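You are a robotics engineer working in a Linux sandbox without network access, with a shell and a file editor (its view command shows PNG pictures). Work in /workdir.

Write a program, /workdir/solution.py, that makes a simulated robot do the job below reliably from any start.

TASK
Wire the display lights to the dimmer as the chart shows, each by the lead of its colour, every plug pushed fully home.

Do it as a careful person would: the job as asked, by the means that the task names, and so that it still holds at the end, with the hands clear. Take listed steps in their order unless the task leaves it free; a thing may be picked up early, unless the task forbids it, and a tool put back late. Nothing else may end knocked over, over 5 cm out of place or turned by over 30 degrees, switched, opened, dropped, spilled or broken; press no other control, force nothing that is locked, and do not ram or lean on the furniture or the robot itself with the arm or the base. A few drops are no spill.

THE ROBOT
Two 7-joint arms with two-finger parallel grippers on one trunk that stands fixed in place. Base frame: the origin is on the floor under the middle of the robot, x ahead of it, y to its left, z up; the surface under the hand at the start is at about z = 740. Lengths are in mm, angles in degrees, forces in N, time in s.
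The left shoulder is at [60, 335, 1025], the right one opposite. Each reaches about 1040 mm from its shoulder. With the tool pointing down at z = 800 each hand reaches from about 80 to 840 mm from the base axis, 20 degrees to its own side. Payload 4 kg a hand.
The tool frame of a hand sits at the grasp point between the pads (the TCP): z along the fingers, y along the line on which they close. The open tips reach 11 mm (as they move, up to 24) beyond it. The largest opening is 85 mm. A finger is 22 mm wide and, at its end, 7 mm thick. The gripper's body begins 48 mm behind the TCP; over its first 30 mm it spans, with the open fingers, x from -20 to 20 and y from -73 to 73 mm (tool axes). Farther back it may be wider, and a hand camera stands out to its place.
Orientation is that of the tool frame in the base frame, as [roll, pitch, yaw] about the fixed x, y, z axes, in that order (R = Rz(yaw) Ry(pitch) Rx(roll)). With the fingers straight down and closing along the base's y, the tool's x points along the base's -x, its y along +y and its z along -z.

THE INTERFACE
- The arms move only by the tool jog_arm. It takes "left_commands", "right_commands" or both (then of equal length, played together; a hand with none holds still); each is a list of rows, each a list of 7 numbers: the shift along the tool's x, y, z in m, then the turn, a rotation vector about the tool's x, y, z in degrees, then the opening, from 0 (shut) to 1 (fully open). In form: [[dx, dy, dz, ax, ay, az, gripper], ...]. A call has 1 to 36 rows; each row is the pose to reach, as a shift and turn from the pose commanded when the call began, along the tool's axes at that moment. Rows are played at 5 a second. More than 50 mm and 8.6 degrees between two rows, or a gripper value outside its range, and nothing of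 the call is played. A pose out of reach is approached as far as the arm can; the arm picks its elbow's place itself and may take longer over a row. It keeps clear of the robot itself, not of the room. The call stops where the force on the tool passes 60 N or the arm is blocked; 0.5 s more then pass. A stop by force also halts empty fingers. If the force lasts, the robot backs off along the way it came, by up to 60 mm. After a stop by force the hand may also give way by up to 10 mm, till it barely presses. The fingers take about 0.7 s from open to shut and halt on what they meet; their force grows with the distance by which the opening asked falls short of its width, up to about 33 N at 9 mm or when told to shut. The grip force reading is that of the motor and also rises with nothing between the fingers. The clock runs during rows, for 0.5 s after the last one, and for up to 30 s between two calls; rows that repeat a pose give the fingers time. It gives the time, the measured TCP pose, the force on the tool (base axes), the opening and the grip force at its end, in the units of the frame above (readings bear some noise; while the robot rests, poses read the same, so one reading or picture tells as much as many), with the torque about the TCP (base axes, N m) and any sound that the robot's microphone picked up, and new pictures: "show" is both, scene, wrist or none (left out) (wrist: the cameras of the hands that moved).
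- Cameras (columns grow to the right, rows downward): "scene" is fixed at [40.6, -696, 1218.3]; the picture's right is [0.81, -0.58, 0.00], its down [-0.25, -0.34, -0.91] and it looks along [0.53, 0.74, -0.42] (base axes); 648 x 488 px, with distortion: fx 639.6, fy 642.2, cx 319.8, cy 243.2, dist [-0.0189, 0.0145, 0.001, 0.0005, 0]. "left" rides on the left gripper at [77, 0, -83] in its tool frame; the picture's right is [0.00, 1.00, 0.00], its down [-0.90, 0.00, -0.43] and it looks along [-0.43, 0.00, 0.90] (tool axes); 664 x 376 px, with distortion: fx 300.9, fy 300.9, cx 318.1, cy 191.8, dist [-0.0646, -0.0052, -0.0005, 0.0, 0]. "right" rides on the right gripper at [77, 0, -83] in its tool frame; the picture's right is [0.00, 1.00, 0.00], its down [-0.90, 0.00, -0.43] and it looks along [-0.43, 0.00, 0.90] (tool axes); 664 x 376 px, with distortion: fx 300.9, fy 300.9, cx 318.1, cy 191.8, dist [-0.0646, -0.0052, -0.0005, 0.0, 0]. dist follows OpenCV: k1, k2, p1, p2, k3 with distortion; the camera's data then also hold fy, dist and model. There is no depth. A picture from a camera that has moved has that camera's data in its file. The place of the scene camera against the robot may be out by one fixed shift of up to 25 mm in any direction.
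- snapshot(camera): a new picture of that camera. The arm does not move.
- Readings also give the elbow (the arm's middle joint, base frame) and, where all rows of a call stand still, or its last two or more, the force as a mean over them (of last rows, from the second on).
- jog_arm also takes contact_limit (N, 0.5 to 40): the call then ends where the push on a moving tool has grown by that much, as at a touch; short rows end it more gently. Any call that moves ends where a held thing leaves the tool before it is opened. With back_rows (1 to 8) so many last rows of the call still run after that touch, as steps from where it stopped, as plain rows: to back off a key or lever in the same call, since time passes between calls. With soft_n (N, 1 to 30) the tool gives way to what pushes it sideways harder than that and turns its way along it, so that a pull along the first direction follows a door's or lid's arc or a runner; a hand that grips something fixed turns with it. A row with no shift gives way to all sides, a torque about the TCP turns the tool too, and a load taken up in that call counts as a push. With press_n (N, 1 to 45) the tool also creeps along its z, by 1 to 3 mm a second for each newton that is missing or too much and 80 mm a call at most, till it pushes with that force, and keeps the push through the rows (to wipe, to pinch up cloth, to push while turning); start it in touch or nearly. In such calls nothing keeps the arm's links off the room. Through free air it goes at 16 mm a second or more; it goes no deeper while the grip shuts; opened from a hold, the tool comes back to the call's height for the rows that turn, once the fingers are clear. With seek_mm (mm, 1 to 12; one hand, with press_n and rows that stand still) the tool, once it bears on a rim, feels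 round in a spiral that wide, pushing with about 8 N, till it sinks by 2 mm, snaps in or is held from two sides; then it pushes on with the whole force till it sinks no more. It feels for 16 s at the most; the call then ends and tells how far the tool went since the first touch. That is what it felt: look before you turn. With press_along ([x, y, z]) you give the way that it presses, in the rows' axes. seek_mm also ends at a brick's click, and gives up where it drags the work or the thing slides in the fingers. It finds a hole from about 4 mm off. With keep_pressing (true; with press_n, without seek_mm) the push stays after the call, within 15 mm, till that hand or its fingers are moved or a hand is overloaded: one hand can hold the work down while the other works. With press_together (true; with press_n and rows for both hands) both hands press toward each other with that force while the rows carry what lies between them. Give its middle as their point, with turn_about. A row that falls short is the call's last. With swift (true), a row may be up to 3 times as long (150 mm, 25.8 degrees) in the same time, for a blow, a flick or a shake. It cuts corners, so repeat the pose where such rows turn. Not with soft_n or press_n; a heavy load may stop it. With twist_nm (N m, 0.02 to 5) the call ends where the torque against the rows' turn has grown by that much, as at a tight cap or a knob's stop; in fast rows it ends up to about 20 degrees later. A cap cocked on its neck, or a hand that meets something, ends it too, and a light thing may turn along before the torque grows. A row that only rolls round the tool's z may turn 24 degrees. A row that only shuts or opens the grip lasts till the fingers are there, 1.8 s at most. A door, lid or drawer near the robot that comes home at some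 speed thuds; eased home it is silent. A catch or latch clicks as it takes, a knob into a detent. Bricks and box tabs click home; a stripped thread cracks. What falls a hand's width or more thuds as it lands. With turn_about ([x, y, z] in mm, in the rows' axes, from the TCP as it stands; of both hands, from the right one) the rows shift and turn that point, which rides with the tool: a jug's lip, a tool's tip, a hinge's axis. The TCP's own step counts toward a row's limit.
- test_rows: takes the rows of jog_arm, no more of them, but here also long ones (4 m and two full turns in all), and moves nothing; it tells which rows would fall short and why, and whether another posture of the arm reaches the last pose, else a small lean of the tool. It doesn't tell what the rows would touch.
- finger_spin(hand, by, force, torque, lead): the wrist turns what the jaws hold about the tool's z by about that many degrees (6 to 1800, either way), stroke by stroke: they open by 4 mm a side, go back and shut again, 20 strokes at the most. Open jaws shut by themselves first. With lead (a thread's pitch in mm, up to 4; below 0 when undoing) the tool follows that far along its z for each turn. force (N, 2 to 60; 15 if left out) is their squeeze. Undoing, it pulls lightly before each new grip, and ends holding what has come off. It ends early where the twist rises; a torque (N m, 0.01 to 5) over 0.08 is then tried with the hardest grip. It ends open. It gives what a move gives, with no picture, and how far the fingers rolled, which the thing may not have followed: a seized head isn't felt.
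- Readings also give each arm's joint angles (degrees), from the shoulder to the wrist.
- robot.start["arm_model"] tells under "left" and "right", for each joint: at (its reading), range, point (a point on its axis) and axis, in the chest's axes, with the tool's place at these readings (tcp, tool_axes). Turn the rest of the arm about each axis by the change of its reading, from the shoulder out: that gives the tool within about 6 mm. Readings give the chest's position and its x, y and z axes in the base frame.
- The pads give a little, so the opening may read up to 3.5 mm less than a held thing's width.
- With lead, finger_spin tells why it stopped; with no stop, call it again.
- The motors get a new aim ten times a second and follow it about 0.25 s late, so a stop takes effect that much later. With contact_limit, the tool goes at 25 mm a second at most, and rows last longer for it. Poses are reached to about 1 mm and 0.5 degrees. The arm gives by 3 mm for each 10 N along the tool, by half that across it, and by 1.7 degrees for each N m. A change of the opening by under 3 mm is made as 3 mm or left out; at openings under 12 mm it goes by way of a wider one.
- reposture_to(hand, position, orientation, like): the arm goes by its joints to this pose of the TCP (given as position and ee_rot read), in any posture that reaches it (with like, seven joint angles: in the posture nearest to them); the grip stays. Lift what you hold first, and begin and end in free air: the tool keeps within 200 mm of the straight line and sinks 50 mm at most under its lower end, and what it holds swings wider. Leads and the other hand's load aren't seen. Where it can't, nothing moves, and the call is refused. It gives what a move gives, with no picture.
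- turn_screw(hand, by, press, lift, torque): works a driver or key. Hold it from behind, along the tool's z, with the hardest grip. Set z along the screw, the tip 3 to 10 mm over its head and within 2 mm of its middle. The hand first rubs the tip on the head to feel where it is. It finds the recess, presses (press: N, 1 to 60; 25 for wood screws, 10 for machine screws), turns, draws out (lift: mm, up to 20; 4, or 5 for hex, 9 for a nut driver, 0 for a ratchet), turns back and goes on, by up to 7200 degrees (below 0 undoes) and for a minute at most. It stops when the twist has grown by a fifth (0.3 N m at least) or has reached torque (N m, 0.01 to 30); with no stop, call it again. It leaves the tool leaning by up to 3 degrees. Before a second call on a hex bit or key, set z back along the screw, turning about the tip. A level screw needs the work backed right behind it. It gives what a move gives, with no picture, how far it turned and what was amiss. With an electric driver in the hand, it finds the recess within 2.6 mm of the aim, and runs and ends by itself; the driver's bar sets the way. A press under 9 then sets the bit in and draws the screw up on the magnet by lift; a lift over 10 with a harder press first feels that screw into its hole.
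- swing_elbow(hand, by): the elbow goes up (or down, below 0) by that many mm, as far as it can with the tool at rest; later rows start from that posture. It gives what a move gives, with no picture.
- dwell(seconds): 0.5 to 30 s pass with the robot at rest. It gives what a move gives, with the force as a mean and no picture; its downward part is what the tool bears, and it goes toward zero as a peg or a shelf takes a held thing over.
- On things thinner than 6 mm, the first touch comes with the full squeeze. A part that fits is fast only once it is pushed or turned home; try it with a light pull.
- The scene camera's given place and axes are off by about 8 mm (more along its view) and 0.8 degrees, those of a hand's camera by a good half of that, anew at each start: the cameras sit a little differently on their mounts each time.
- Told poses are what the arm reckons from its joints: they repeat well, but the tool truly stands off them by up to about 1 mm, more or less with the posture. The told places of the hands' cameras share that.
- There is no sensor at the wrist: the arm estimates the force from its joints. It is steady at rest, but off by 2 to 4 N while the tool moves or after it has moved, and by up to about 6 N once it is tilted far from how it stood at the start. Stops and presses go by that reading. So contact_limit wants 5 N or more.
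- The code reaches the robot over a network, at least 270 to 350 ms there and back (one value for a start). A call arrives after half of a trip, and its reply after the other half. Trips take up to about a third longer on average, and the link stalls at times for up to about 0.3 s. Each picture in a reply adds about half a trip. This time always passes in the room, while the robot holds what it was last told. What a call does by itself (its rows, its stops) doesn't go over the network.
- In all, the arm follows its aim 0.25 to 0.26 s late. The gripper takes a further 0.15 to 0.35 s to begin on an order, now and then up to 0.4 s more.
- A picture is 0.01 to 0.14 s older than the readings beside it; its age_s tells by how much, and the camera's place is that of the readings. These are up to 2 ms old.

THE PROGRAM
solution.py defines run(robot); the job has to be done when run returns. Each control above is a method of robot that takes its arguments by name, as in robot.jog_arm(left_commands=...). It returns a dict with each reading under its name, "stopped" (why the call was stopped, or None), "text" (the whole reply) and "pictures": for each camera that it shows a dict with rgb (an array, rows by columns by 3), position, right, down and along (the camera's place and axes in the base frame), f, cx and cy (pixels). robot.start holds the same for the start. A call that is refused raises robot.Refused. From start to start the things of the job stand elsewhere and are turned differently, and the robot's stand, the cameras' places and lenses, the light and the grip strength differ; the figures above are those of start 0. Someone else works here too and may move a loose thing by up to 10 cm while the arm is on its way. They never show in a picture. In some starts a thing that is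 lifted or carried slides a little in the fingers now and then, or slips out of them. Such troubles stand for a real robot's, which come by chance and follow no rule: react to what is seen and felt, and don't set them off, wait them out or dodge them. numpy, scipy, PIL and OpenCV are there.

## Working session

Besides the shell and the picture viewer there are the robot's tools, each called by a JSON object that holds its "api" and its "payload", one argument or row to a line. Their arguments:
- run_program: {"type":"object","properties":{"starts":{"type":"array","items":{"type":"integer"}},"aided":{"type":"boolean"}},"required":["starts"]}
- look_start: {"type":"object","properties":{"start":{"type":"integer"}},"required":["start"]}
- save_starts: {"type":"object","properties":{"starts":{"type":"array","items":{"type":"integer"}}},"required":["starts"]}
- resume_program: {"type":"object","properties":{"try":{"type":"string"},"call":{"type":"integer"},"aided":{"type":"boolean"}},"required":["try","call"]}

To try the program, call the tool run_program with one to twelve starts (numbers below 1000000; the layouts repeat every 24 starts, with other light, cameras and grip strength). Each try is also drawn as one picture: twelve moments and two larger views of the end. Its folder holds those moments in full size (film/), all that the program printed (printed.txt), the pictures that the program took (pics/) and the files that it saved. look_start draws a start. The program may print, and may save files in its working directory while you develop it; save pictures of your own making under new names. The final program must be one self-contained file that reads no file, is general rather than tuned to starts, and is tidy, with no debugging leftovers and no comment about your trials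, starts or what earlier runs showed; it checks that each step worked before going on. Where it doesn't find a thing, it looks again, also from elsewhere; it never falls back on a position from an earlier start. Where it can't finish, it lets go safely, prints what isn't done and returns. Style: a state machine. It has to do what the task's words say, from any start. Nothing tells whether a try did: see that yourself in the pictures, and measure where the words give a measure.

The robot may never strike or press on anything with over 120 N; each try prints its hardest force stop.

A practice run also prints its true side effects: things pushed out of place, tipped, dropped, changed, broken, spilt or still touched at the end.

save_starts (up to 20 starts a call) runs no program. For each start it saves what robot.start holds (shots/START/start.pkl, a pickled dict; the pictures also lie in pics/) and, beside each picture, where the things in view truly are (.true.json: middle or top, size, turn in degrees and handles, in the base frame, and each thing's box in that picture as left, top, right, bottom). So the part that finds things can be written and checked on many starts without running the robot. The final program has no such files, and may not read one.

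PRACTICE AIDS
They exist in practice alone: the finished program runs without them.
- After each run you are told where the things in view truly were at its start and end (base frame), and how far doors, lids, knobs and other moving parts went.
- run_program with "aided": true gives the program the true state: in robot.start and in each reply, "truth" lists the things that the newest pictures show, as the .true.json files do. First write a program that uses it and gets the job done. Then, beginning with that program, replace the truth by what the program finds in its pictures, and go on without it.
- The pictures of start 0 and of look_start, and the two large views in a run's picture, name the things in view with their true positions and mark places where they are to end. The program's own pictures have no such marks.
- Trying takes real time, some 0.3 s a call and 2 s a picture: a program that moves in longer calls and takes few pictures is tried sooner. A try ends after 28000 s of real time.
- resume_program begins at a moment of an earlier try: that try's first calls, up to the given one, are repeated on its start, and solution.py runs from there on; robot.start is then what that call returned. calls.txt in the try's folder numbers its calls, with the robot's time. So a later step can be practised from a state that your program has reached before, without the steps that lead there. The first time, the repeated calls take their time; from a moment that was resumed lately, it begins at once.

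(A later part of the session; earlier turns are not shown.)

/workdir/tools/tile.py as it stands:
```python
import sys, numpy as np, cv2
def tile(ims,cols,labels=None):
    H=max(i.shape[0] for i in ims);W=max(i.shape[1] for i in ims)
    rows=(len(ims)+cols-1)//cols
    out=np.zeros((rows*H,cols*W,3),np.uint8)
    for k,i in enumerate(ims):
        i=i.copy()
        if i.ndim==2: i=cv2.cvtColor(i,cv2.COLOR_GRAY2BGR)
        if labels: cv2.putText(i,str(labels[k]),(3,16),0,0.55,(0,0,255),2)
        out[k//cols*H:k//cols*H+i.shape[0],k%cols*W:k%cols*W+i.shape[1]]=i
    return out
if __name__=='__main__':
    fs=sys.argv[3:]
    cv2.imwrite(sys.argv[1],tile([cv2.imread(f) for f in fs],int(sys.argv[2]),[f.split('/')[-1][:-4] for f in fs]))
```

```bash
cd /workdir && cat src/00* 2>/dev/null; cat src/30_row.py src/35_chart.py
```

```text
# ---------------------------------------------------------------------------
# The row of boxes and its sockets. The row's frame stands on the table in the
# plane of the boxes' fronts: x into the boxes, y along them, z up.
# ---------------------------------------------------------------------------

SOCKET_HEIGHT = 30.0


def box_feet(view):
    """Points at which, going away from the robot, the pale table gives way to something large and dark."""
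    xs, ys = np.arange(250.0, 1000.0, 1.0), np.arange(-800.0, 800.0, 2.0)
    points = grid(level_pose([0.0, 0.0, TABLE], 0.0), xs, ys, 0.0)
    grey, seen = view.sample(view.grey, points), view.sample(view.unhidden(16), points) > 0.99
    dark = cv2.morphologyEx(((grey < 0.55) & seen).astype(np.uint8), cv2.MORPH_OPEN, np.ones((21, 13), np.uint8))
    pale = ndimage.uniform_filter1d(((grey > 0.62) & seen).astype(float), 24, axis=0)
    step = np.gradient(ndimage.gaussian_filter(grey, 1.0), axis=0)
    feet = [[xs[i - 4 + np.argmin(step[i - 4:i + 16, j])], ys[j], TABLE]
            for i, j in np.argwhere(np.diff(dark.astype(int), axis=0) > 0)
            if 20 <= i < len(xs) - 20 and pale[i - 20, j] > 0.4]
    return np.array(feet).reshape(-1, 3)


def find_row(views):
    """The frame of the nearest line along which dark boxes stand."""
    feet = np.concatenate([box_feet(view) for view in views])
    lines = [np.abs(feet @ heading(yaw) - depth) < 6 for yaw in np.arange(-30.0, 30.1, 1.0)
             for depth in np.unique(np.round(feet @ heading(yaw) / 4) * 4)]
    lines = [line for line in lines if line.sum() >= 60]
    if not lines:
        return None
    nearest = np.median(feet[min(lines, key=lambda line: np.median(feet[line, 0])), 0])
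    feet = feet[max((line for line in lines if np.median(feet[line, 0]) < nearest + 60), key=np.sum)]
    slope, depth = np.polyfit(feet[:, 1], feet[:, 0], 1)
    return level_pose([depth, 0.0, TABLE], -np.degrees(np.arctan(slope)))


def socket_patterns(kind, pitch):
    """The look of a socket's mouth and of its rim, as two orthonormal patterns with no mean."""
    y, z = np.meshgrid(np.arange(-26, 27) * pitch, np.arange(-15, 16) * pitch, indexing="ij")
    outside = np.hypot(y, z) - 3.1 if kind == "round" else np.maximum(np.abs(y) - 6.5, np.abs(z) - 2.8)
    looks = [np.ones_like(y), 1 / (1 + np.exp(outside / 0.45)), np.exp(-0.5 * ((outside - 0.8) / 0.8) ** 2)]
    patterns = np.linalg.qr(np.stack(looks, -1).reshape(-1, 3))[0].T
    return patterns[1:].reshape(2, *y.shape).astype(np.float32)


def find_sockets(view, row):
    """The empty sockets in one view of the row's front, each as its kind and its pixel."""
    pitch = 0.4
    ys = row.local(view.pose.p)[1] + np.arange(-230.0, 230.0, pitch)
    zs = SOCKET_HEIGHT + np.arange(-16.0, 16.0, pitch)
    points = grid(row, 0.0, ys, zs)
    image = np.log(view.sample(view.balanced, points) + 0.2)
    usable = cv2.erode(view.sample(view.unhidden(6), points), np.ones((53, 31), np.uint8), borderValue=0) > 0.99
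    sight = points - view.pose.p
    usable &= (sight @ row.R[:, 0] > 0.45 * np.linalg.norm(sight, axis=-1)) & (np.abs(zs - SOCKET_HEIGHT) < 7)
    found = []
    for kind in ("round", "flat"):
        patterns = socket_patterns(kind, pitch)
        window = np.ones_like(patterns[0])
        spread = cv2.filter2D(image ** 2, -1, window) - cv2.filter2D(image, -1, window) ** 2 / window.size
        explained = sum(cv2.filter2D(image, -1, pattern) ** 2 for pattern in patterns).sum(2)
        score = explained / (spread.sum(2) + 1e-4 * window.size)
        for i, j in np.argwhere(usable & (score > 0.5) & (score == ndimage.maximum_filter(score, 21))):
            point = row.apply([0.0, ys[i] + pitch * peak_offset(*score[i - 1:i + 2, j]),
                               zs[j] + pitch * peak_offset(*score[i, j - 1:j + 2])])
            found.append((score[i, j], kind, point))
    kept = []
    for _, kind, point in sorted(found, key=lambda entry: -entry[0]):
        if all(np.linalg.norm(point - other) > 15 for _, other in kept):
            kept.append((kind, point))
    return [(kind, view.project(point)) for kind, point in kept]


def finger_marks(views):
    """Where one hand's open fingers end in its pictures: (point from the told camera, picture axis, pixel)."""
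    view, marks = views[0], []
    grey = np.percentile([each.grey for each in views], 85, axis=0)
    pad, tip = view.opening / 2, tip_reach(view.opening)
    for side in (1, -1):
        column, line = np.round(view.project(view.tool.apply([0.0, side * (pad + 3), tip]), view.told)).astype(int)
        window = grey[line - 50:line + 50, column + side * 60:column - side * 60:-side]
        pieces = ndimage.label(cv2.morphologyEx((window < 0.5).astype(np.uint8), cv2.MORPH_OPEN, disc(3)))[0]
        finger = np.argwhere(pieces == np.bincount(pieces[-1], minlength=2)[1:].argmax() + 1)
        top, inner = finger[:, 0].min(), finger[:, 1].max()
        if top < 6 or inner > window.shape[1] - 7:
            continue
        down = -np.gradient(window[top - 5:top + 5, finger[finger[:, 0] <= top + 1, 1]].mean(1))
        inward = np.gradient(window[finger[finger[:, 1] == inner, 0], inner - 4:inner + 6].mean(0))
        marks += [([10.0, side * (pad + 3.5), tip - 0.7], 1, line - 50 + top - 5 + peak(down)),
                  ([-10.0, side * pad, tip - 2.0], 0, column + side * (60 - (inner - 4 + peak(inward))))]
    return [(np.mean([each.told.local(each.tool.apply(point)) for each in views], 0), axis, pixel)
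            for point, axis, pixel in marks]


@dataclass(eq=False)
class Socket:
    along: float                    # its place along the row
    sightings: list = field(default_factory=list)
    kinds: list = field(default_factory=list)
    filled: bool = False

    @property
    def kind(self):
        return max(("flat", "round"), key=self.kinds.count)


def group_sightings(row, views, trust_depth):
    """The sockets that at least two of these views show, from left to right."""
    sockets = []
    for view in views:
        feet = row.local(box_feet(view))[:, 0] if not trust_depth else np.zeros(0)
        feet = feet[np.abs(feet) < 20]
        front = row.shifted(row.R[:, 0] * (np.median(feet) if len(feet) > 15 else 0.0))
        for kind, pixel in find_sockets(view, front):
            along = row.local(view.on_plane(pixel, front.p, front.R[:, 0]))[1]
            socket = next((socket for socket in sockets if abs(socket.along - along) < 14), None)
            if socket is None:
                sockets.append(socket := Socket(along))
            socket.sightings.append((view, pixel))
            socket.kinds.append(kind)
    return sorted((socket for socket in sockets if len(socket.sightings) > 1), key=lambda socket: -socket.along)


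def adjust(row, sockets, marks, mounts):
    """Fits the row, its sockets and the mounts of both cameras to all sightings and finger marks."""
    origin = level_pose(np.zeros(3), 0.0)

    def unpack(values):
        fitted = {hand: origin.nudged(values[6 * k:6 * k + 6]) for k, hand in enumerate(HANDS)}
        return fitted, row.nudged([values[12], 0.0, 0.0, 0.0, 0.0, values[13]]), values[14:]

    def misses(values):
        fitted, frame, places = unpack(values)
        return np.reshape([view.project(frame.apply([0.0, along, SOCKET_HEIGHT]), view.told @ fitted[view.hand]) - pixel
                           for socket, along in zip(sockets, places) for view, pixel in socket.sightings], (-1, 2))

    def residuals(values):
        fitted = unpack(values)[0]
        fingers = [view.project(point, fitted[view.hand])[axis] - pixel
                   for view, found in marks for point, axis, pixel in found]
        priors = values / np.r_[[20, 20, 30, 2, 2, 2] * 2, np.full(len(values) - 12, 1e3)]
        return np.r_[misses(values).ravel(), fingers, priors[:14]]

    start = np.r_[np.zeros(14), [socket.along for socket in sockets]]
    best = least_squares(residuals, least_squares(residuals, start, loss="soft_l1").x, loss="cauchy", f_scale=1.0).x
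    errors = iter(np.linalg.norm(misses(best), axis=1))
    fitted, frame, places = unpack(best)
    mounts.update(fitted)
    for socket, along in zip(sockets, places):
        socket.along = along
        socket.sightings = [sighting for sighting in socket.sightings if next(errors) < 2.5]
    return frame


def measure_row(row, views, mounts):
    """Calibrates the cameras and measures the row; returns it with the sockets that were seen well."""
    by_hand = [[view for view in views if view.hand == hand] for hand in HANDS]
    marks = [(own[0], finger_marks(own)) for own in by_hand if own]
    sockets = []
    for stage in range(3):
        row = adjust(row, sockets, marks, mounts)
        if stage < 2:
            sockets = group_sightings(row, views, trust_depth=stage > 0)
    return row, [socket for socket in sockets if len(socket.sightings) > 1]


# ---------------------------------------------------------------------------
# The chart. Each of its four lines has a bar in a lead's colour, between the
# number of a dimmer socket and the name of a light. These are matched with
# the lettering over the sockets.
# ---------------------------------------------------------------------------

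def bar_ends(share):
    """The two ends, the chart's left one first, of the largest level bar in a colour's share of a picture."""
    count, labels, stats, _ = cv2.connectedComponentsWithStats((share > 0.4).astype(np.uint8))
    bars = [k for k in range(1, count) if stats[k, 2] > max(50, 2.2 * stats[k, 3]) and stats[k, 4] > 3 * stats[k, 2]]
    if not bars:
        return None
    y, x = np.nonzero(labels == max(bars, key=lambda k: stats[k, 4]))
    ends = np.array([x.max(), x.min()], float)
    return np.c_[ends, np.polyval(np.polyfit(x, y, 1), ends)]


def chart_lines(view, row):
    """For each line of the chart, from the top: its colour, and a straightened picture of it, left to right."""
    behind = view.unhidden(3) * (row.local(view.table_points)[..., 0] > 130)
    ends = {colour: bar_ends(view.colours[colour] * behind) for colour in view.colours if colour != "black"}
    if any(found is None for found in ends.values()):
        return []
    colours, readings = sorted(ends, key=lambda colour: -ends[colour][:, 1].mean()), []
    for gap in range(4):
        order = colours[:gap] + ["black"] + colours[gap:]
        corners = lattice([order.index(colour) for colour in colours], (0, 1))[:, ::-1]
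        pixels = np.concatenate([ends[colour] for colour in colours])
        matrix = cv2.findHomography(corners, pixels)[0]
        if matrix is None:
            continue
        miss = np.abs(cv2.perspectiveTransform(corners[None], matrix)[0] - pixels).mean()
        strips = [cv2.warpPerspective(view.grey, matrix @ [[1 / 150, 0, -1.0], [0, 1 / 50, line - 0.6], [0, 0, 1]],
                                      (450, 60), flags=cv2.INTER_LINEAR | cv2.WARP_INVERSE_MAP) for line in range(4)]
        black = strips[gap][18:42, 170:280].min(0).max() / (np.median(strips[gap][:, 170:280]) + 0.01)
        readings.append((miss / 4 + black, list(zip(order, strips))))
    flaw, lines = min(readings, key=lambda reading: reading[0], default=(1.0, []))
    return lines if flaw < 0.85 else []


def lettering(socket, row, half_width):
    """The writing over a socket, dark on pale, from the view that faces it best."""
    view = min((view for view, _ in socket.sightings), key=lambda view: abs(row.local(view.pose.p)[1] - socket.along))
    ys = socket.along + np.arange(half_width, -half_width, -0.5)
    writing, bare = (view.sample(view.grey, grid(row, 0.0, ys, zs)).T for zs in (np.arange(57.0, 38.0, -0.5), (35, 36)))
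    return writing if writing.mean() < bare.mean() else -writing


def resemblance(writing, picture):
    """How well this writing, at whatever size, is found in a picture."""
    sizes = [(round(writing.shape[1] * scale), round(writing.shape[0] * scale * aspect))
             for scale in np.geomspace(0.45, 1.25, 20) for aspect in (0.8, 0.9, 1.0, 1.12, 1.25)]
    return max(cv2.matchTemplate(picture, cv2.resize(writing, size, interpolation=cv2.INTER_AREA),
                                 cv2.TM_CCOEFF_NORMED).max()
               for size in sizes if size[0] < picture.shape[1] and size[1] < picture.shape[0])


def read_wiring(view, row, sockets):
    """The dimmer's and the light's socket for each colour, and how well the worst name matched."""
    first = min(range(5), key=lambda k: sockets[k].along - sockets[k + 3].along)
    dimmer, lights = sockets[first:first + 4], sockets[:first] + sockets[first + 4:]
    lines = chart_lines(view, row)
    if not lines:
        return {}, 0.0
    numbers = np.array([[resemblance(lettering(socket, row, 7.0), strip[:, 116:148]) for socket in dimmer]
                        for _, strip in lines]) + 0.3 * np.eye(4)
    names = np.array([[resemblance(lettering(socket, row, 29.0), strip[:, 300:]) for socket in lights]
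                      for _, strip in lines])
    orders, each = list(itertools.permutations(range(4))), np.arange(4)
    choices = [(a, b) for a in orders for b in orders if all(dimmer[i].kind == lights[j].kind for i, j in zip(a, b))]
    if not choices:
        return {}, 0.0
    a, b = max(choices, key=lambda choice: numbers[each, choice[0]].sum() + names[each, choice[1]].sum())
    return {colour: (dimmer[i], lights[j]) for (colour, _), i, j in zip(lines, a, b)}, float(names[each, b].min())
```

```bash
cd /workdir && cat src/40_plugs.py src/50_planning.py src/60_arms.py
```

```text
# ---------------------------------------------------------------------------
# Plugs and cords. A plug's frame sits in the middle of its body, with x
# toward its tip and z up.
# ---------------------------------------------------------------------------

PLUG_WIDTH = {"round": 12.0, "flat": 16.0}
PLUG_HEIGHT = 12.0
PLUG_FRONT, PLUG_TIP, PLUG_REAR = 13.5, 23.0, -13.0
CORD_WIDTH = 4.5


def plug_parts(width):
    """A plug's body and the stiff part of its cord, as corner points."""
    return [box((PLUG_REAR, PLUG_FRONT), (-width / 2, width / 2), (-6, 6)), box((-25, PLUG_REAR), (-4, 4), (-4, 4))]


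def plug_probes(width, heights):
    """Points on and around a plug, weighted so that its colour at them sums to about one on a true plug."""
    edge, rear, front = width / 2 - 0.8, PLUG_REAR + 0.8, PLUG_FRONT - 0.8
    groups = [(0.4, lattice(np.linspace(rear, front - 3, 7), (-edge, edge), heights)),
              (0.1, lattice((rear,), (-edge, edge), heights)),
              (0.15, lattice((front,), np.linspace(-edge, edge, 4), heights[-1:])),
              (0.15, lattice((-9, -3, 3, 9), (0,), heights[-1:])),
              (0.2, lattice((-16, -19, -22, -26, -30), (0,), (-1,))),
              (-0.4, lattice((-10, 0, 10), (-edge - 8, edge + 8), (0,))),
              (-0.1, lattice((27, 30, 33), (0,), (-1,))),
              (-0.1, lattice((-22,), (-8, 8), (0,)))]
    return (np.concatenate([points for _, points in groups]),
            np.concatenate([np.full(len(points), weight / len(points)) for weight, points in groups]))


def placed(points, places):
    """Points of a plug's frame, set down at each of these places (x, y, z, yaw)."""
    cos, sin = np.cos(np.radians(places[:, 3:])), np.sin(np.radians(places[:, 3:]))
    x, y, z = points.T
    return places[:, None, :3] + np.stack([cos * x - sin * y, sin * x + cos * y, z + 0 * cos], -1)


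def rate(view, image, probes, places):
    """The weighted sum of an image over the probes, set down at each of these places."""
    points, weights = probes
    return np.concatenate([view.sample(image, placed(points, some)) @ weights
                           for some in np.array_split(places, len(places) // 8000 + 1)])


def fit(view, evidence, width, place):
    """The level plug near this place that fits the picture best, and how well."""
    probes, steps = plug_probes(width, (-5.2, 0, 5.2)), np.arange(-2, 3)
    moves = lattice(steps, steps, (0,), steps * 3.5)
    for size in (2.0, 1.0, 0.5, 0.25):
        places = place + size * moves
        scores = rate(view, evidence, probes, places)
        place = places[np.argmax(scores)]
    return level_pose(place[:3], place[3]), float(scores.max())


class Sight:
    """What one view shows of the leads on the table in front of the row."""

    def __init__(self, view, row, seated):
        self.view = view
        boxes = [row.apply(box((-1, 90), (along, along + 40), (0, 62))) for along in np.arange(-700.0, 700.0, 40.0)]
        pixels = np.moveaxis(np.mgrid[:view.rgb.shape[0], :view.rgb.shape[1]][::-1], 0, -1)
        self.shown = view.unhidden(3) * (row.local(view.on_plane(pixels, row.p, UP))[..., 0] < 0)
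        self.shown *= ~view.covered_by(boxes)
        self.shares = {colour: share * self.shown for colour, share in view.colours.items()}
        self.clutter = np.max([*self.shares.values()], 0)
        self.loose = ~view.covered_by([pose.apply(part) for pose in seated for part in plug_parts(16)], 3)

    def spots(self, pitch, height):
        """A grid over the table, as far as the view is steep enough."""
        reach = 1.2 * (self.view.pose.p[2] - TABLE)
        steps = np.arange(-reach, reach, pitch)
        points = grid(level_pose([*self.view.pose.p[:2], TABLE + height], 0.0), steps, steps, 0.0)
        return points, np.hypot(steps[:, None], steps) < reach

    def plugs(self, colour, width):
        """The loose plugs of this colour, best first. Where another lead covers one, that counts half."""
        spots, steep = self.spots(2.5, PLUG_HEIGHT / 2)
        own = steep * cv2.GaussianBlur(self.view.sample(self.shares[colour] * self.loose, spots), (0, 0), 1.8)
        seeds = spots[own > 0.33][np.argsort(-own[own > 0.33])[:1500]]
        if not len(seeds):
            return []
        places = np.c_[np.repeat(seeds, 18, 0), np.tile(np.arange(0.0, 360.0, 20.0), len(seeds))]
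        evidence = np.maximum(self.shares[colour], 0.5 * self.clutter) * self.loose
        scores = rate(self.view, evidence, plug_probes(width, (0,)), places)
        found = []
        while len(found) < 12 and scores.max() > 0.45:
            best = places[np.argmax(scores)]
            scores[np.linalg.norm(places[:, :2] - best[:2], axis=1) < 11] = 0
            found += [Plug(colour, width, *fit(self.view, evidence, width, best + [0, 0, 0, about]), self)
                      for about in (0, 180)]
        return distinct(plug for plug in found if plug.score > 0.6)


@dataclass(eq=False)
class Plug:
    colour: str
    width: float
    pose: Pose
    score: float
    sight: Sight

    XS, YS = np.arange(-60.0, 36.0), np.arange(-26.0, 27.0)

    @cached_property
    def strays(self):
        """A map, over XS and YS, of the cords and other plugs that lie on, under or beside this plug."""
        view, shares = self.sight.view, dict(self.sight.shares)
        own = [*plug_parts(self.width), box((-70, -25), (-5, 5), (-5, 0))]
        tip = box((PLUG_FRONT, PLUG_TIP + 1), (-self.width / 2, self.width / 2), (-6, 3))
        shares[self.colour] = shares[self.colour] * ~view.covered_by(map(self.pose.apply, own), 2)
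        shares["black"] = shares["black"] * ~view.covered_by([self.pose.apply(tip)], 1)
        taken = view.sample(np.max([*shares.values()], 0), grid(self.pose, self.XS, self.YS, 0.0)) > 0.55
        return cv2.morphologyEx(taken.astype(np.uint8), cv2.MORPH_OPEN, np.ones((3, 3), np.uint8))

    @cached_property
    def lies_free(self):
        """Whether nothing lies on or under its body, so that it rests level on the table."""
        return self.stray_area(PLUG_REAR - 4, PLUG_FRONT + 2, self.width / 2 + 1) < 8

    def stray_area(self, rear, front, half_width):
        return int(self.strays[(self.XS >= rear) & (self.XS <= front)][:, np.abs(self.YS) <= half_width].sum())


def distinct(plugs):
    """The best of these plugs, without those that overlap a better one."""
    kept = []
    for plug in sorted(plugs, key=lambda plug: -plug.score):
        offsets = [np.abs(other.pose.local(plug.pose.p)) for other in kept]
        if not any(offset[0] < 24 and offset[1] < 10 for offset in offsets):
            kept.append(plug)
    return kept


def edge_offsets(view, colour, width, pose):
    """How far ahead of their expected places a held plug shows its rear and its front edge, between the fingers."""
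    image = -np.log(view.grey + 0.1) if colour == "black" else view.colours[colour]
    offsets, across = np.arange(-12.0, 12.1, 0.25), np.linspace(-1, 1, 13) * (width / 2 - 0.7)
    found = []
    for x, z, sign in ((PLUG_REAR, -6.0, 1), (PLUG_FRONT, 6.0, -1)):
        strip = view.sample(image, grid(pose, x + offsets, across, z))
        rise = sign * ndimage.gaussian_filter1d(strip[:, np.abs(across) > 3.3].mean(1), 3.0, order=1)
        found.append(float(offsets[0] + 0.25 * peak(rise * np.exp(-0.5 * (offsets / 12) ** 2))))
    return found


# ---------------------------------------------------------------------------
# Planning of grasps
# ---------------------------------------------------------------------------

GRIP_SHIFT = -4.0                   # the pads hold a plug this far ahead of its middle
CARRY_HEIGHT = 85.0                 # of a carried plug, above the table
CARRY_DISTANCE = 110.0              # of a carried plug, from the row
SNAG = 14.0                         # the pull at which a carried lead counts as caught


@lru_cache(maxsize=None)
def gripper_points(opening):
    """Points all over the fingers, the gripper's body and its camera, in the tool's axes."""
    parts = [*finger_parts(opening), box((-45, 45), (-45, 45), (-200, -80)), box((-62, 0), (-30, 30), (-200, -100)),
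             box((40, 104), (-27, 27), (-125, -58))]
    points = [a + (b - a) * share for part in parts for a, b in itertools.combinations(part, 2)
              for share in np.linspace(0, 1, 5)]
    return np.unique(np.round(points), axis=0)


def gripper_is_clear(tool, opening, row, seated):
    """Whether the gripper keeps off the boxes, what stands on them, and the plugs that are home."""
    x, y, z = row.local(tool.apply(gripper_points(opening))).T
    hits = ((x > -3) & (z < 64)) | ((x > 20) & (z < 225))
    for pose in seated:
        hits |= (x > -42) & (np.abs(y - row.local(pose.p)[1]) < 11) & (np.abs(z - SOCKET_HEIGHT) < 9)
    return not hits.any()


@dataclass(eq=False)
class Grasp:
    hand: str
    plug: Plug
    shift: float                    # along the plug, from its middle
    lean: float = 0.0
    roll: float = 0.0
    about: float = 0.0              # 180 with the camera ahead of the plug

    @property
    def opening(self):
        return self.plug.width + (8.0 if self.roll else 10.0)

    @property
    def on_body(self):
        return self.shift > PLUG_REAR - 8

    @cached_property
    def pinched(self):
        """The area of stray cord that would come between the pads."""
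        return self.plug.stray_area(self.shift - 12, self.shift + 12, self.plug.width / 2 + 1.5)

    @cached_property
    def trodden(self):
        """The area of stray cord under and between the fingers."""
        return self.plug.stray_area(self.shift - 13, self.shift + 13, self.opening / 2 + 9)

    @cached_property
    def tool(self):
        """The tool's pose: its tips just off the table, or just above a cord that lies beside the plug."""
        axes = tool_axes(self.plug.pose.yaw + self.about, self.lean, self.roll)
        pads = np.concatenate([part for width in (self.opening, self.plug.width) for part in finger_parts(width)[::4]])
        clearance = 4.5 if self.trodden > 8 and self.on_body and not self.roll else 1.3
        rise = TABLE + clearance - (pads @ axes.T)[:, 2].min() - self.plug.pose.p[2]
        return Pose(self.plug.pose.apply([self.shift, 0.0, 0.0]) + axes[:, 2] * rise / axes[2, 2], axes)

    def tool_for(self, plug_pose):
        """The tool's pose that has the held plug at this pose."""
        return plug_pose @ self.plug.pose.inverse() @ self.tool

    def reaches(self, plug_pose):
        tool = self.tool_for(plug_pose)
        return in_reach(self.hand, tool) and in_reach(self.hand, tool.shifted(UP * CARRY_HEIGHT))

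    def inserts(self, socket_pose):
        """Whether a plug that is held like this can be pushed into this socket."""
        return (self.shift == GRIP_SHIFT and self.lean >= 0 and not self.roll and not self.about
                and in_reach(self.hand, self.tool_for(socket_pose)))

    @property
    def awkwardness(self):
        return (abs(self.shift - GRIP_SHIFT) / 25 + abs(self.lean) / 30 + abs(self.roll) / 10 + self.about / 120
                + self.pinched / 8 + self.trodden / 100 + (0.0 if self.on_body else 0.5))

    def likeness(self, other):
        """How much this grasp should be shunned because the other one failed."""
        if other.plug.colour != self.plug.colour or np.linalg.norm(other.plug.pose.p - self.plug.pose.p) > 20:
            return 0.0
        return 1.0 + 1.0 * (other.hand == self.hand and other.about == self.about) + 1.5 * (abs(other.shift - self.shift) < 7)


def grasps_of(plug):
    """All the ways of taking a plug that are worth a thought."""
    return [Grasp(hand, plug, shift, lean, roll, about) for hand in HANDS
            for shift in (GRIP_SHIFT, 4.0, 12.0, 18.0, -12.0, -18.0, -28.0, -36.0)
            for lean, roll in ((0, 0), (10, 0), (20, 0), (-15, 0), (0, 16), (0, -16))
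            for about in (0, 180)]


def resting_place(hand, now, held, seat, row, seated, sights):
    """A clear place near by at which to lay a held plug, so that it can be taken from there to its seat."""
    steps = lattice(np.arange(-240.0, -99.0, 20.0), np.arange(-500.0, 501.0, 20.0), (PLUG_HEIGHT / 2,),
                    (0, 25, -25, 50, -50, 90, -90, 135, -135))
    places = np.c_[row.apply(steps[:, :3]), now.yaw + steps[:, 3]]
    around = lattice(np.arange(-28.0, 29.0, 3.0), np.arange(-27.0, 28.0, 3.0), (-3,))
    clutter = np.max([rate(sight.view, sight.clutter, (around, np.full(len(around), 9.0)), places)
                      for sight in sights], 0)
    moved = places[:, :2] - now.p[:2]
    backward = np.maximum(-moved @ now.R[:2, 0], 0.0)
    costs = clutter / 30 + (np.linalg.norm(moved, axis=1) + backward) / 100 + np.abs(steps[:, 3]) / 60
    grips = [(other, Pose(np.array([GRIP_SHIFT, 0.0, 0.0]), tool_axes(0.0, lean)).nudged([0, 0, -20, 0, 0, 0]))
             for other in HANDS for lean in (0, 10, 20)]
    grips = [(other, grip) for other, grip in grips if in_reach(other, seat @ grip)]
    fallback = None
    for place in places[np.argsort(costs)]:
        pose = level_pose(place[:3], place[3])
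        tool = pose @ held.inverse()
        if not in_reach(hand, tool) or abs(facing(hand, tool) - facing(hand, now @ held.inverse())) > 140:
            continue
        handy = any(in_reach(other, pose @ grip, spare=35.0) for other, grip in grips)
        if (handy or not fallback) and gripper_is_clear(tool, 26.0, row, seated):
            if handy:
                return pose
            fallback = pose
    return fallback or level_pose([*now.p[:2], TABLE + PLUG_HEIGHT / 2], now.yaw)


# ---------------------------------------------------------------------------
# The arms
# ---------------------------------------------------------------------------

WORKING_POSTURE = [-40.0, 22.0, -70.0, 88.0, -160.0, -85.0, -25.0]


class Arms:
    """Moves the hands by poses in the base frame and keeps the newest readings."""

    def __init__(self, robot):
        self.robot, self.reply = robot, robot.start
        self.openings = {hand: FULL_OPENING for hand in HANDS}
        self.mounts = {hand: level_pose(np.zeros(3), 0.0) for hand in HANDS}
        self.views, self.heard = {}, ""

    def pose(self, hand):
        axes = Rotation.from_euler("xyz", self.reply[hand + "_ee_rot"], degrees=True).as_matrix()
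        return Pose(np.array(self.reply[hand + "_position"], float), axes)

    def width(self, hand):
        return float(self.reply[hand + "_gripper_width"])

    def joints(self, hand):
        return np.array(self.reply[hand + "_joint angles"], float)

    def is_at(self, hand, pose, distance=3.0, angle=3.0):
        step = self.pose(hand).step_to(pose)
        return np.linalg.norm(step[:3]) < distance and np.linalg.norm(step[3:]) < angle

    def take(self, reply):
        self.reply = reply
        self.heard += " " + str(reply.get("heard") or "")
        for hand, picture in (reply.get("pictures") or {}).items():
            if hand in HANDS:
                self.views[hand] = View(picture, hand, self.pose(hand), self.width(hand), self.mounts)
        return not reply.get("stopped")

    def rows(self, hand, poses):
        steps = [self.pose(hand).step_to(pose) for pose in poses]
        opening = self.openings[hand] / FULL_OPENING
        return [[*map(float, step[:3] / 1000), *map(float, step[3:]), opening] for step in steps]

    def path(self, hand, waypoints, stride):
        """Poses from the present one through the waypoints, close enough together for rows."""
        poses, here = [], self.pose(hand)
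        for waypoint in waypoints:
            swing = facing(hand, waypoint) - facing(hand, here)
            rest = Rotation.from_matrix(here.R.T @ turn("z", -swing) @ waypoint.R).as_rotvec()
            angle = abs(swing) + np.degrees(np.linalg.norm(rest))
            count = int(max(np.linalg.norm(waypoint.p - here.p) / stride, angle / 7.0)) + 1
            poses += [Pose(here.p + (waypoint.p - here.p) * share,
                           turn("z", swing * share) @ here.R @ Rotation.from_rotvec(rest * share).as_matrix())
                      for share in np.arange(1, count + 1) / count]
            here = waypoint
        return poses

    def move(self, stride=40.0, look=False, limit=None, **waypoints):
        """Takes one or both hands through their waypoints; tells whether nothing stopped them."""
        paths = {hand: self.path(hand, poses, stride) for hand, poses in waypoints.items()}
        length = max(map(len, paths.values())) + 1
        paths = {hand: poses + poses[-1:] * (length - len(poses)) for hand, poses in paths.items()}
        for first in range(0, length, 22):
            orders = {hand + "_commands": self.rows(hand, poses[first:first + 22]) for hand, poses in paths.items()}
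            if limit:
                orders["contact_limit"] = limit
            if look and first + 22 >= length:
                orders["show"] = "wrist"
            if not self.take(self.robot.jog_arm(**orders)):
                return False
        return True

    def go(self, hand, *waypoints, **options):
        return self.move(**{hand: waypoints}, **options)

    def stay(self, hand, **options):
        """Rows that stand still, for the fingers to move or for a press."""
        rows = [[0.0] * 6 + [self.openings[hand] / FULL_OPENING]] * 4
        return self.take(self.robot.jog_arm(**{hand + "_commands": rows}, **options))

    def set_opening(self, hand, opening):
        self.openings[hand] = opening
        self.stay(hand)

    def in_working_posture(self, hand):
        joints = self.joints(hand)
        return joints[1] > 0 and joints[2] < 30 and joints[4] < 0 and joints[5] < 0

    def take_working_posture(self, hand, pose):
        """Goes to this pose with the elbow out and the wrist turned over, so that the tool can turn both ways."""
        angles = Rotation.from_matrix(pose.R).as_euler("xyz", degrees=True)
        try:
            self.take(self.robot.reposture_to(hand=hand, position=pose.p.tolist(), orientation=angles.tolist(),
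                                              like=WORKING_POSTURE))
        except self.robot.Refused:
            pass
```

```bash
cd /workdir && cat src/70_job.py dev/recorder.py dev/main.py tools/mk.sh tools/lib.py
```

```text
# ---------------------------------------------------------------------------
# The job, as a state machine: each state is a method that returns the next.
# ---------------------------------------------------------------------------

TRAVEL_HEIGHT = TABLE + 225.0       # of an empty hand's TCP: above all that stands in the row
HOVER = 70.0                        # of the last look before a grasp, above it
SEATED = 14.0                       # from the row's front to the middle of a plug that is home
PUSH = 35.0
MOST_ROUNDS = 60


@dataclass(eq=False)
class Move:
    """What is to be done with one plug: put into its socket, or laid where it can be taken better."""
    grasp: Grasp
    socket: Socket
    direct: bool


class Job:
    def __init__(self, robot):
        self.arms = Arms(robot)
        self.row, self.row_views, self.sockets, self.wiring = None, [], [], {}
        self.sights, self.plugs, self.move, self.held = [], [], None, None
        self.failures, self.tries = [], Counter()

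    def note(self, *words):
        getattr(self.arms.robot, "note", lambda *a: None)(*words)

    def run(self):
        state = self.take_posture
        while state:
            self.tries[state.__name__] += 1
            self.note("STATE", state.__name__)
            state = state()

    # ----- getting to know the room -----

    def take_posture(self):
        places = [(420, 300, 1080, 0), (450, 335, 1120, -20), (400, 250, 1060, -30), (380, 380, 1100, 20)]
        x, y, z, yaw = places[(self.tries["take_posture"] - 1) % len(places)]
        poses = {hand: Pose(np.array([x, SIDE[hand] * y, z], float), tool_axes(SIDE[hand] * yaw)) for hand in HANDS}
        self.arms.move(**{hand: [pose] for hand, pose in poses.items()})
        for hand in HANDS:
            if not self.arms.in_working_posture(hand):
                self.arms.take_working_posture(hand, poses[hand])
        if all(map(self.arms.in_working_posture, HANDS)):
            return self.locate_row
        return self.take_posture if self.tries["take_posture"] < 8 else self.finish

    def locate_row(self):
        x, y, lean = [(360, 190, 12), (300, 250, 10), (440, 160, 15)][self.tries["locate_row"] - 1]
        self.arms.move(look=True, **{hand: [camera_over([x, SIDE[hand] * y, 1150], 0, lean)] for hand in HANDS})
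        self.row = find_row(self.arms.views.values())
        if self.row:
            return self.measure_sockets
        return self.locate_row if self.tries["locate_row"] < 3 else self.finish

    def measure_sockets(self):
        again = self.tries["measure_sockets"] - 1
        distance, drop = 215 + 25 * again, 42 - 3 * again
        for hand in HANDS:
            side = SIDE[hand]
            self.park(OTHER[hand])
            for along, yaw, lean in ((400, 0, 22), (280, 0, 22), (150, 0, 22), (130, -32, 18), (60, 32, 18), (10, 0, 10)):
                aim = self.row.apply([0.0, side * (along + 45 * again), SOCKET_HEIGHT])
                yaw = self.row.yaw + side * yaw
                sight = turn("z", yaw) @ turn("y", drop + (22 - lean) * 0.8)[:, 0]
                self.arms.go(hand, within_reach(hand, camera_over(aim - distance * sight, yaw, lean)), look=True)
                self.row_views.append(self.arms.views[hand])
        self.row, self.sockets = measure_row(self.row, self.row_views, self.arms.mounts)
        self.note("row", self.row.p.round(1), round(self.row.yaw, 2), [(s.kind[0], round(float(s.along), 1), len(s.sightings)) for s in self.sockets])
        if len(self.sockets) == 8:
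            return self.read_chart
        return self.measure_sockets if again < 2 else self.finish

    def read_chart(self):
        self.wiring = read_wiring(self.row_views, self.row, self.sockets, None)
        return self.survey

    # ----- one plug after the other -----

    def survey(self):
        """Looks over the whole table with both hands, from another place each time that it led to nothing."""
        if not self.empty_sockets():
            return self.inspect
        if self.tries["survey"] > MOST_ROUNDS:
            return self.finish
        back, apart = [(190, 175), (130, 210), (250, 160), (150, 330)][self.tries["fruitless"] % 4]
        middle = np.mean([socket.along for socket in self.sockets])
        self.arms.openings.update(left=FULL_OPENING, right=FULL_OPENING)
        self.arms.move(look=True, **{hand: [within_reach(hand, camera_over(
            self.row.apply([-back, middle + SIDE[hand] * apart, 350.0]), self.row.yaw, -5))] for hand in HANDS})
        self.sights = [Sight(self.arms.views[hand], self.row, self.seated()) for hand in HANDS]
        self.plugs = []
        for colour, sockets in self.wiring.items():
            found = distinct(plug for sight in self.sights for plug in sight.plugs(colour, PLUG_WIDTH[sockets[0].kind]))
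            self.plugs += found[:sum(not socket.filled for socket in sockets)]
        self.note("plugs", [(p.colour[:3], p.pose.p[:2].round().tolist(), round(p.pose.yaw), round(p.score, 2)) for p in self.plugs])
        return self.choose

    def choose(self):
        self.move = self.best_move(self.plugs)
        if self.move:
            self.tries["approach"] = 0
            return self.approach
        self.tries["fruitless"] += 1
        return self.survey if self.tries["fruitless"] < 8 else self.finish

    def approach(self):
        """Hovers over the plug and looks again: it may lie otherwise than it seemed, or have been moved."""
        grasp, arms = self.move.grasp, self.arms
        hand, hover = grasp.hand, grasp.tool.shifted(UP * HOVER)
        self.note("move", hand, grasp.plug.colour, grasp.plug.pose.p.round(1), round(grasp.plug.pose.yaw), "shift", grasp.shift, "lean", grasp.lean, "roll", grasp.roll, "about", grasp.about, "pinched", grasp.pinched, "trodden", grasp.trodden, "direct", self.move.direct, round(self.move.socket.along))
        arms.openings[hand] = grasp.opening
        way = [hover]
        if not arms.is_at(hand, hover, 30.0, 20.0):
            self.park(OTHER[hand])
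            way = [self.raised(hand, arms.pose(hand)), self.raised(hand, hover), hover]
        if not (arms.go(hand, *way, look=True) and arms.is_at(hand, hover)):
            return self.give_up_grasp("the arm did not get there")
        sight = Sight(arms.views[hand], self.row, self.seated())
        seen = [plug for plug in sight.plugs(grasp.plug.colour, grasp.plug.width)
                if np.linalg.norm(plug.pose.p - grasp.plug.pose.p) < 30]
        self.note("seen", [(p.pose.p.round(1).tolist(), round(p.pose.yaw, 1), round(p.score, 2)) for p in seen])
        move = self.best_move(seen[:1], self.move)
        if move is None:
            return self.give_up_grasp("the plug is not there")
        self.move = move
        if move.grasp.hand == hand and arms.is_at(hand, move.grasp.tool.shifted(UP * HOVER), 9.0, 12.0):
            return self.grip
        return self.approach if self.tries["approach"] < 4 else self.give_up_grasp("the plug's place is unsure")

    def grip(self):
        grasp, arms = self.move.grasp, self.arms
        hand, tool = grasp.hand, grasp.tool
        self.note("grip", "shift", grasp.shift, "pinched", grasp.pinched, "trodden", grasp.trodden, "direct", self.move.direct)
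        arms.openings[hand] = grasp.opening
        arms.go(hand, tool.shifted(UP * 22))
        arms.go(hand, tool, stride=4.0, limit=8.0)
        short = arms.pose(hand).p[2] - tool.p[2]
        if not arms.is_at(hand, tool, 4.5, 4.0):
            return self.give_up_grasp("the fingers met something")
        arms.set_opening(hand, 0.0)
        width = arms.width(hand)
        self.held = tool.shifted(UP * short).inverse() @ grasp.plug.pose
        self.note("gripped", round(width, 1), "short", round(short, 1))
        least, most = (grasp.plug.width - 1.5, grasp.plug.width + 1.0) if grasp.on_body else (2.0, 8.5)
        if not least < width < most:
            arms.set_opening(hand, grasp.opening)
            return self.give_up_grasp("the fingers shut on something else")
        return self.lift

    def lift(self):
        """Draws the plug out from under whatever lies on it, and raises it clear of the other leads."""
        grasp, arms = self.move.grasp, self.arms
        hand, start = grasp.hand, arms.pose(grasp.hand)
        draw = {True: -8.0, False: -35.0 if grasp.shift < GRIP_SHIFT else 0.0}[self.move.direct]
        drawn = start.shifted(grasp.plug.pose.R[:, 0] * draw + UP * 5)
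        if not gripper_is_clear(drawn, grasp.opening, self.row, self.seated()):
            drawn = start.shifted(UP * 5)
        height = CARRY_HEIGHT if self.move.direct else 40.0
        away = self.off_the_row(drawn @ self.held, height) @ self.held.inverse()
        if not arms.go(hand, drawn, away, limit=SNAG) or not self.is_holding():
            return self.lay_down
        return self.carry if self.move.direct else self.lay_down

    def carry(self):
        arms, hand = self.arms, self.move.grasp.hand
        ahead = self.off_the_row(self.seat(self.move.socket), CARRY_HEIGHT) @ self.held.inverse()
        if not arms.go(hand, ahead, limit=SNAG, look=True) or not self.is_holding():
            return self.lay_down
        self.tries["insert"] = 0
        return self.insert

    def insert(self):
        arms, hand = self.arms, self.move.grasp.hand
        home, inward = self.seat(self.move.socket) @ self.held.inverse(), self.row.R[:, 0]
        if self.tries["insert"] == 1:
            arms.go(hand, home.shifted(-inward * 45 + UP * 12), stride=20.0)
        arms.go(hand, home.shifted(-inward * 17), stride=15.0)
        arms.go(hand, home.shifted(-inward * 16))
        if not self.is_holding():
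            return self.lay_down
        arms.heard = ""
        if self.tries["insert"] == 1:
            arms.go(hand, home.shifted(inward * 14), stride=2.0, limit=PUSH)
        else:
            arms.go(hand, home.shifted(-inward * 6), stride=2.0, limit=6.0)
            arms.stay(hand, press_n=PUSH, press_along=(inward @ home.R).tolist(), seek_mm=3.0 * self.tries["insert"])
        gap = (home.p - arms.pose(hand).p) @ inward
        self.note("pushed", self.tries["insert"], "gap", round(gap, 1), "off", self.row.R.T.dot(arms.pose(hand).p - home.p).round(1), arms.heard, arms.reply["stopped"])
        if "snap" in arms.heard and gap < 5 and self.is_holding():
            self.move.socket.filled = True
            return self.release
        arms.go(hand, arms.pose(hand).shifted(-inward * (17 - gap)), stride=5.0)
        if self.tries["insert"] < 3:
            return self.insert
        arms.go(hand, self.off_the_row(self.seat(self.move.socket), CARRY_HEIGHT) @ self.held.inverse())
        self.failures.append(self.move.grasp)
        return self.lay_down

    def lay_down(self):
        """Lays the plug on a clear part of the table, from where it will be taken anew."""
        arms, hand = self.arms, self.move.grasp.hand
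        if not self.is_holding():
            self.note("lost", arms.width(hand), arms.reply["stopped"])
            return self.release
        now = arms.pose(hand) @ self.held
        place = resting_place(hand, now, self.held, self.seat(self.move.socket), self.row, self.seated(), self.sights)
        self.note("place", place.p.round(), round(place.yaw))
        tool = place @ self.held.inverse()
        if not arms.go(hand, tool.at_height(arms.pose(hand).p[2]), limit=SNAG):
            tool = arms.pose(hand).at_height(tool.p[2])
        arms.go(hand, tool.shifted(UP * 0.5), stride=5.0, limit=8.0)
        return self.release

    def release(self):
        arms, hand = self.arms, self.move.grasp.hand
        arms.set_opening(hand, self.move.grasp.opening)
        here = arms.pose(hand)
        arms.go(hand, here.shifted(-here.R[:, 2] * 30 - self.row.R[:, 0] * 2), self.raised(hand, here))
        return self.survey

    def give_up_grasp(self, why):
        self.note("give up", why, self.arms.reply["stopped"])
        self.failures.append(self.move.grasp)
        hand = self.move.grasp.hand
        here = self.arms.pose(hand)
        self.arms.go(hand, here.shifted(UP * 30), self.raised(hand, here))
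        return self.survey

    # ----- the end -----

    def inspect(self):
        return self.finish

    def finish(self):
        self.arms.move(**{hand: [self.raised(hand, self.arms.pose(hand)), self.parking(hand)] for hand in HANDS})
        print("empty:", [round(s.along) for s in self.empty_sockets()], dict(self.tries))

    # ----- helpers -----

    def empty_sockets(self):
        return [socket for socket in self.sockets if not socket.filled]

    def seat(self, socket):
        """The pose of a plug that is home in this socket."""
        return self.row @ level_pose([-SEATED, socket.along, SOCKET_HEIGHT], 0.0)

    def seated(self):
        return [self.seat(socket) for socket in self.sockets if socket.filled]

    def is_holding(self):
        grasp = self.move.grasp
        width = self.arms.width(grasp.hand)
        return abs(width - grasp.plug.width) < 2.0 if grasp.on_body else width > 1.5

    def off_the_row(self, pose, height):
        """This pose of a plug, raised to a height and drawn back from the row as far as is safe for turning."""
        excess = max(self.row.local(pose.p)[0] + CARRY_DISTANCE, 0.0)
        return pose.shifted(-self.row.R[:, 0] * excess).at_height(TABLE + height)

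    def raised(self, hand, pose):
        return within_reach(hand, pose.at_height(max(pose.p[2], TRAVEL_HEIGHT)))

    def parking(self, hand):
        return Pose(np.array([330.0, SIDE[hand] * 440.0, 1030.0]), tool_axes(0.0))

    def park(self, hand):
        if not self.arms.is_at(hand, self.parking(hand)):
            self.arms.go(hand, self.raised(hand, self.arms.pose(hand)), self.parking(hand))

    def best_move(self, plugs, planned=None):
        """The least awkward move with any of these plugs that the gripper has room for."""
        options = []
        for plug in plugs:
            sockets = [planned.socket] if planned else [s for s in self.wiring[plug.colour] if not s.filled]
            for grasp in grasps_of(plug):
                if not grasp.reaches(plug.pose):
                    continue
                cost = grasp.awkwardness + sum(map(grasp.likeness, self.failures))
                if planned and grasp.hand != planned.grasp.hand:
                    cost += 0.5
                for socket in sockets:
                    direct = plug.lies_free and grasp.inserts(self.seat(socket))
                    options.append((cost + 3.0 * (not direct) + 1.0 * self.crosses(plug, socket),
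                                    Move(grasp, socket, direct)))
        for _, move in sorted(options, key=lambda option: option[0]):
            if gripper_is_clear(move.grasp.tool, move.grasp.opening, self.row, self.seated()):
                return move
        return None

    def crosses(self, plug, socket):
        """Whether the lead would get a loop in it: it lies smoothly if its left plug goes to its left socket."""
        mates = [other for other in self.plugs if other.colour == plug.colour]
        if len(mates) != 2 or plug not in mates:
            return False
        mate, other_socket = mates[mates[0] is plug], self.wiring[plug.colour][self.wiring[plug.colour][0] is socket]
        leftward = plug.pose.R[:, 1] + mate.pose.R[:, 1]
        return ((plug.pose.p - mate.pose.p) @ leftward > 0) != (socket.along > other_socket.along)


def run(robot):
    Job(robot).run()


# ---- development only: records every call and reply ----
import pickle as _pk, time as _tm
class _Recorder:
    def __init__(s, robot):
        s._r = robot; s.Refused = robot.Refused; s.log = []; s.notes=[]; s.n=0
        s.start = robot.start; s._keep('start', {}, robot.start)
    def _keep(s, name, kw, reply):
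        r = dict(reply); pics = {}
        for c, p in (r.get('pictures') or {}).items():
            p = dict(p); p['png'] = cv2.imencode('.png', np.asarray(p.pop('rgb')), [cv2.IMWRITE_PNG_COMPRESSION,1])[1]; pics[c] = p
        r['pictures'] = pics; r['_call'] = (name, kw); r['_n']=s.n; s.log.append(r)
    def __getattr__(s, name):
        def call(**kw):
            s.n+=1
            try: reply = getattr(s._r, name)(**kw)
            except s.Refused as e:
                s.notes.append((len(s.log)-1,'REFUSED %s %s'%(name,e))); raise
            s._keep(name, kw, reply); return reply
        return call
    def note(s,*a): s.notes.append((len(s.log)-1,' '.join(str(v) for v in a)))
    def save(s):
        _pk.dump(s.log, open('log.pkl', 'wb'))
        open('notes.txt','w').write(''.join('%d %s\n'%n for n in s.notes))

def run(robot):
    robot=_Recorder(robot); job=Job(robot)
    try: job.run()
    finally:
        robot.save(); _pk.dump(((job.row.p,job.row.R) if job.row else None,{h:(m.p,m.R) for h,m in job.arms.mounts.items()},[(s.kind,s.along) for s in job.sockets]),open('cal2.pkl','wb'))
#!/bin/sh
cd /workdir && cat src/*.py dev/recorder.py ${1:-dev/main.py} > solution.py && python -m py_compile solution.py && rm -rf __pycache__
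import glob, pickle, json, sys, os
sys.path.insert(0,'/workdir/tools')
from tile import tile
exec(''.join(open(f).read() for f in sorted(glob.glob('/workdir/src/*.py'))))
np.set_printoptions(suppress=True,precision=2,linewidth=200)
def ident(): return {h:level_pose(np.zeros(3),0) for h in HANDS}
def load(run):
    run=glob.glob(f'/workdir/runs/{run}*')[0] if not os.path.exists(run) else run
    return pickle.load(open(run+'/log.pkl','rb'))
def pic(r,c):
    p=dict(r['pictures'][c])
    if 'rgb' not in p: p['rgb']=cv2.imdecode(p['png'],1)
    return p
def toolpose(r,h): return Pose(np.array(r[h+'_position'],float),Rotation.from_euler('xyz',r[h+'_ee_rot'],degrees=True).as_matrix())
def view(r,h,mounts=None): return View(pic(r,h),h,toolpose(r,h),r[h+'_gripper_width'],mounts or ident())
def shot(s): return pickle.load(open(f'/workdir/shots/{s}/start.pkl','rb'))
def bgr(v): return v.rgb[...,::-1].copy()
def rundir(run): return glob.glob(f'/workdir/runs/{run}')[0] if glob.glob(f'/workdir/runs/{run}') else glob.glob(f'/workdir/runs/{run}*')[0]
def load(run): return pickle.load(open(rundir(run)+'/log.pkl','rb'))
def cal(run):
    r,m,S=pickle.load(open(rundir(run)+'/cal2.pkl','rb'))
    return Pose(*r),{h:Pose(*v) for h,v in m.items()},[Socket(a,[],[k]) for k,a in S]
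def notes(run): return [(int(l.split()[0]),l.split(' ',1)[1].strip()) for l in open(rundir(run)+'/notes.txt')]
def tplugs(r): return [(t['name'].split()[0],t['centre'],t['yaw']+90,t['tilt']) for t in r.get('truth',{}).get('things',[]) if 'plug' in t['name']] if isinstance(r.get('truth'),dict) else [(t['name'].split()[0],t['centre'],t['yaw']+90,t['tilt']) for t in r.get('truth') or [] if 'plug' in t['name']]
```

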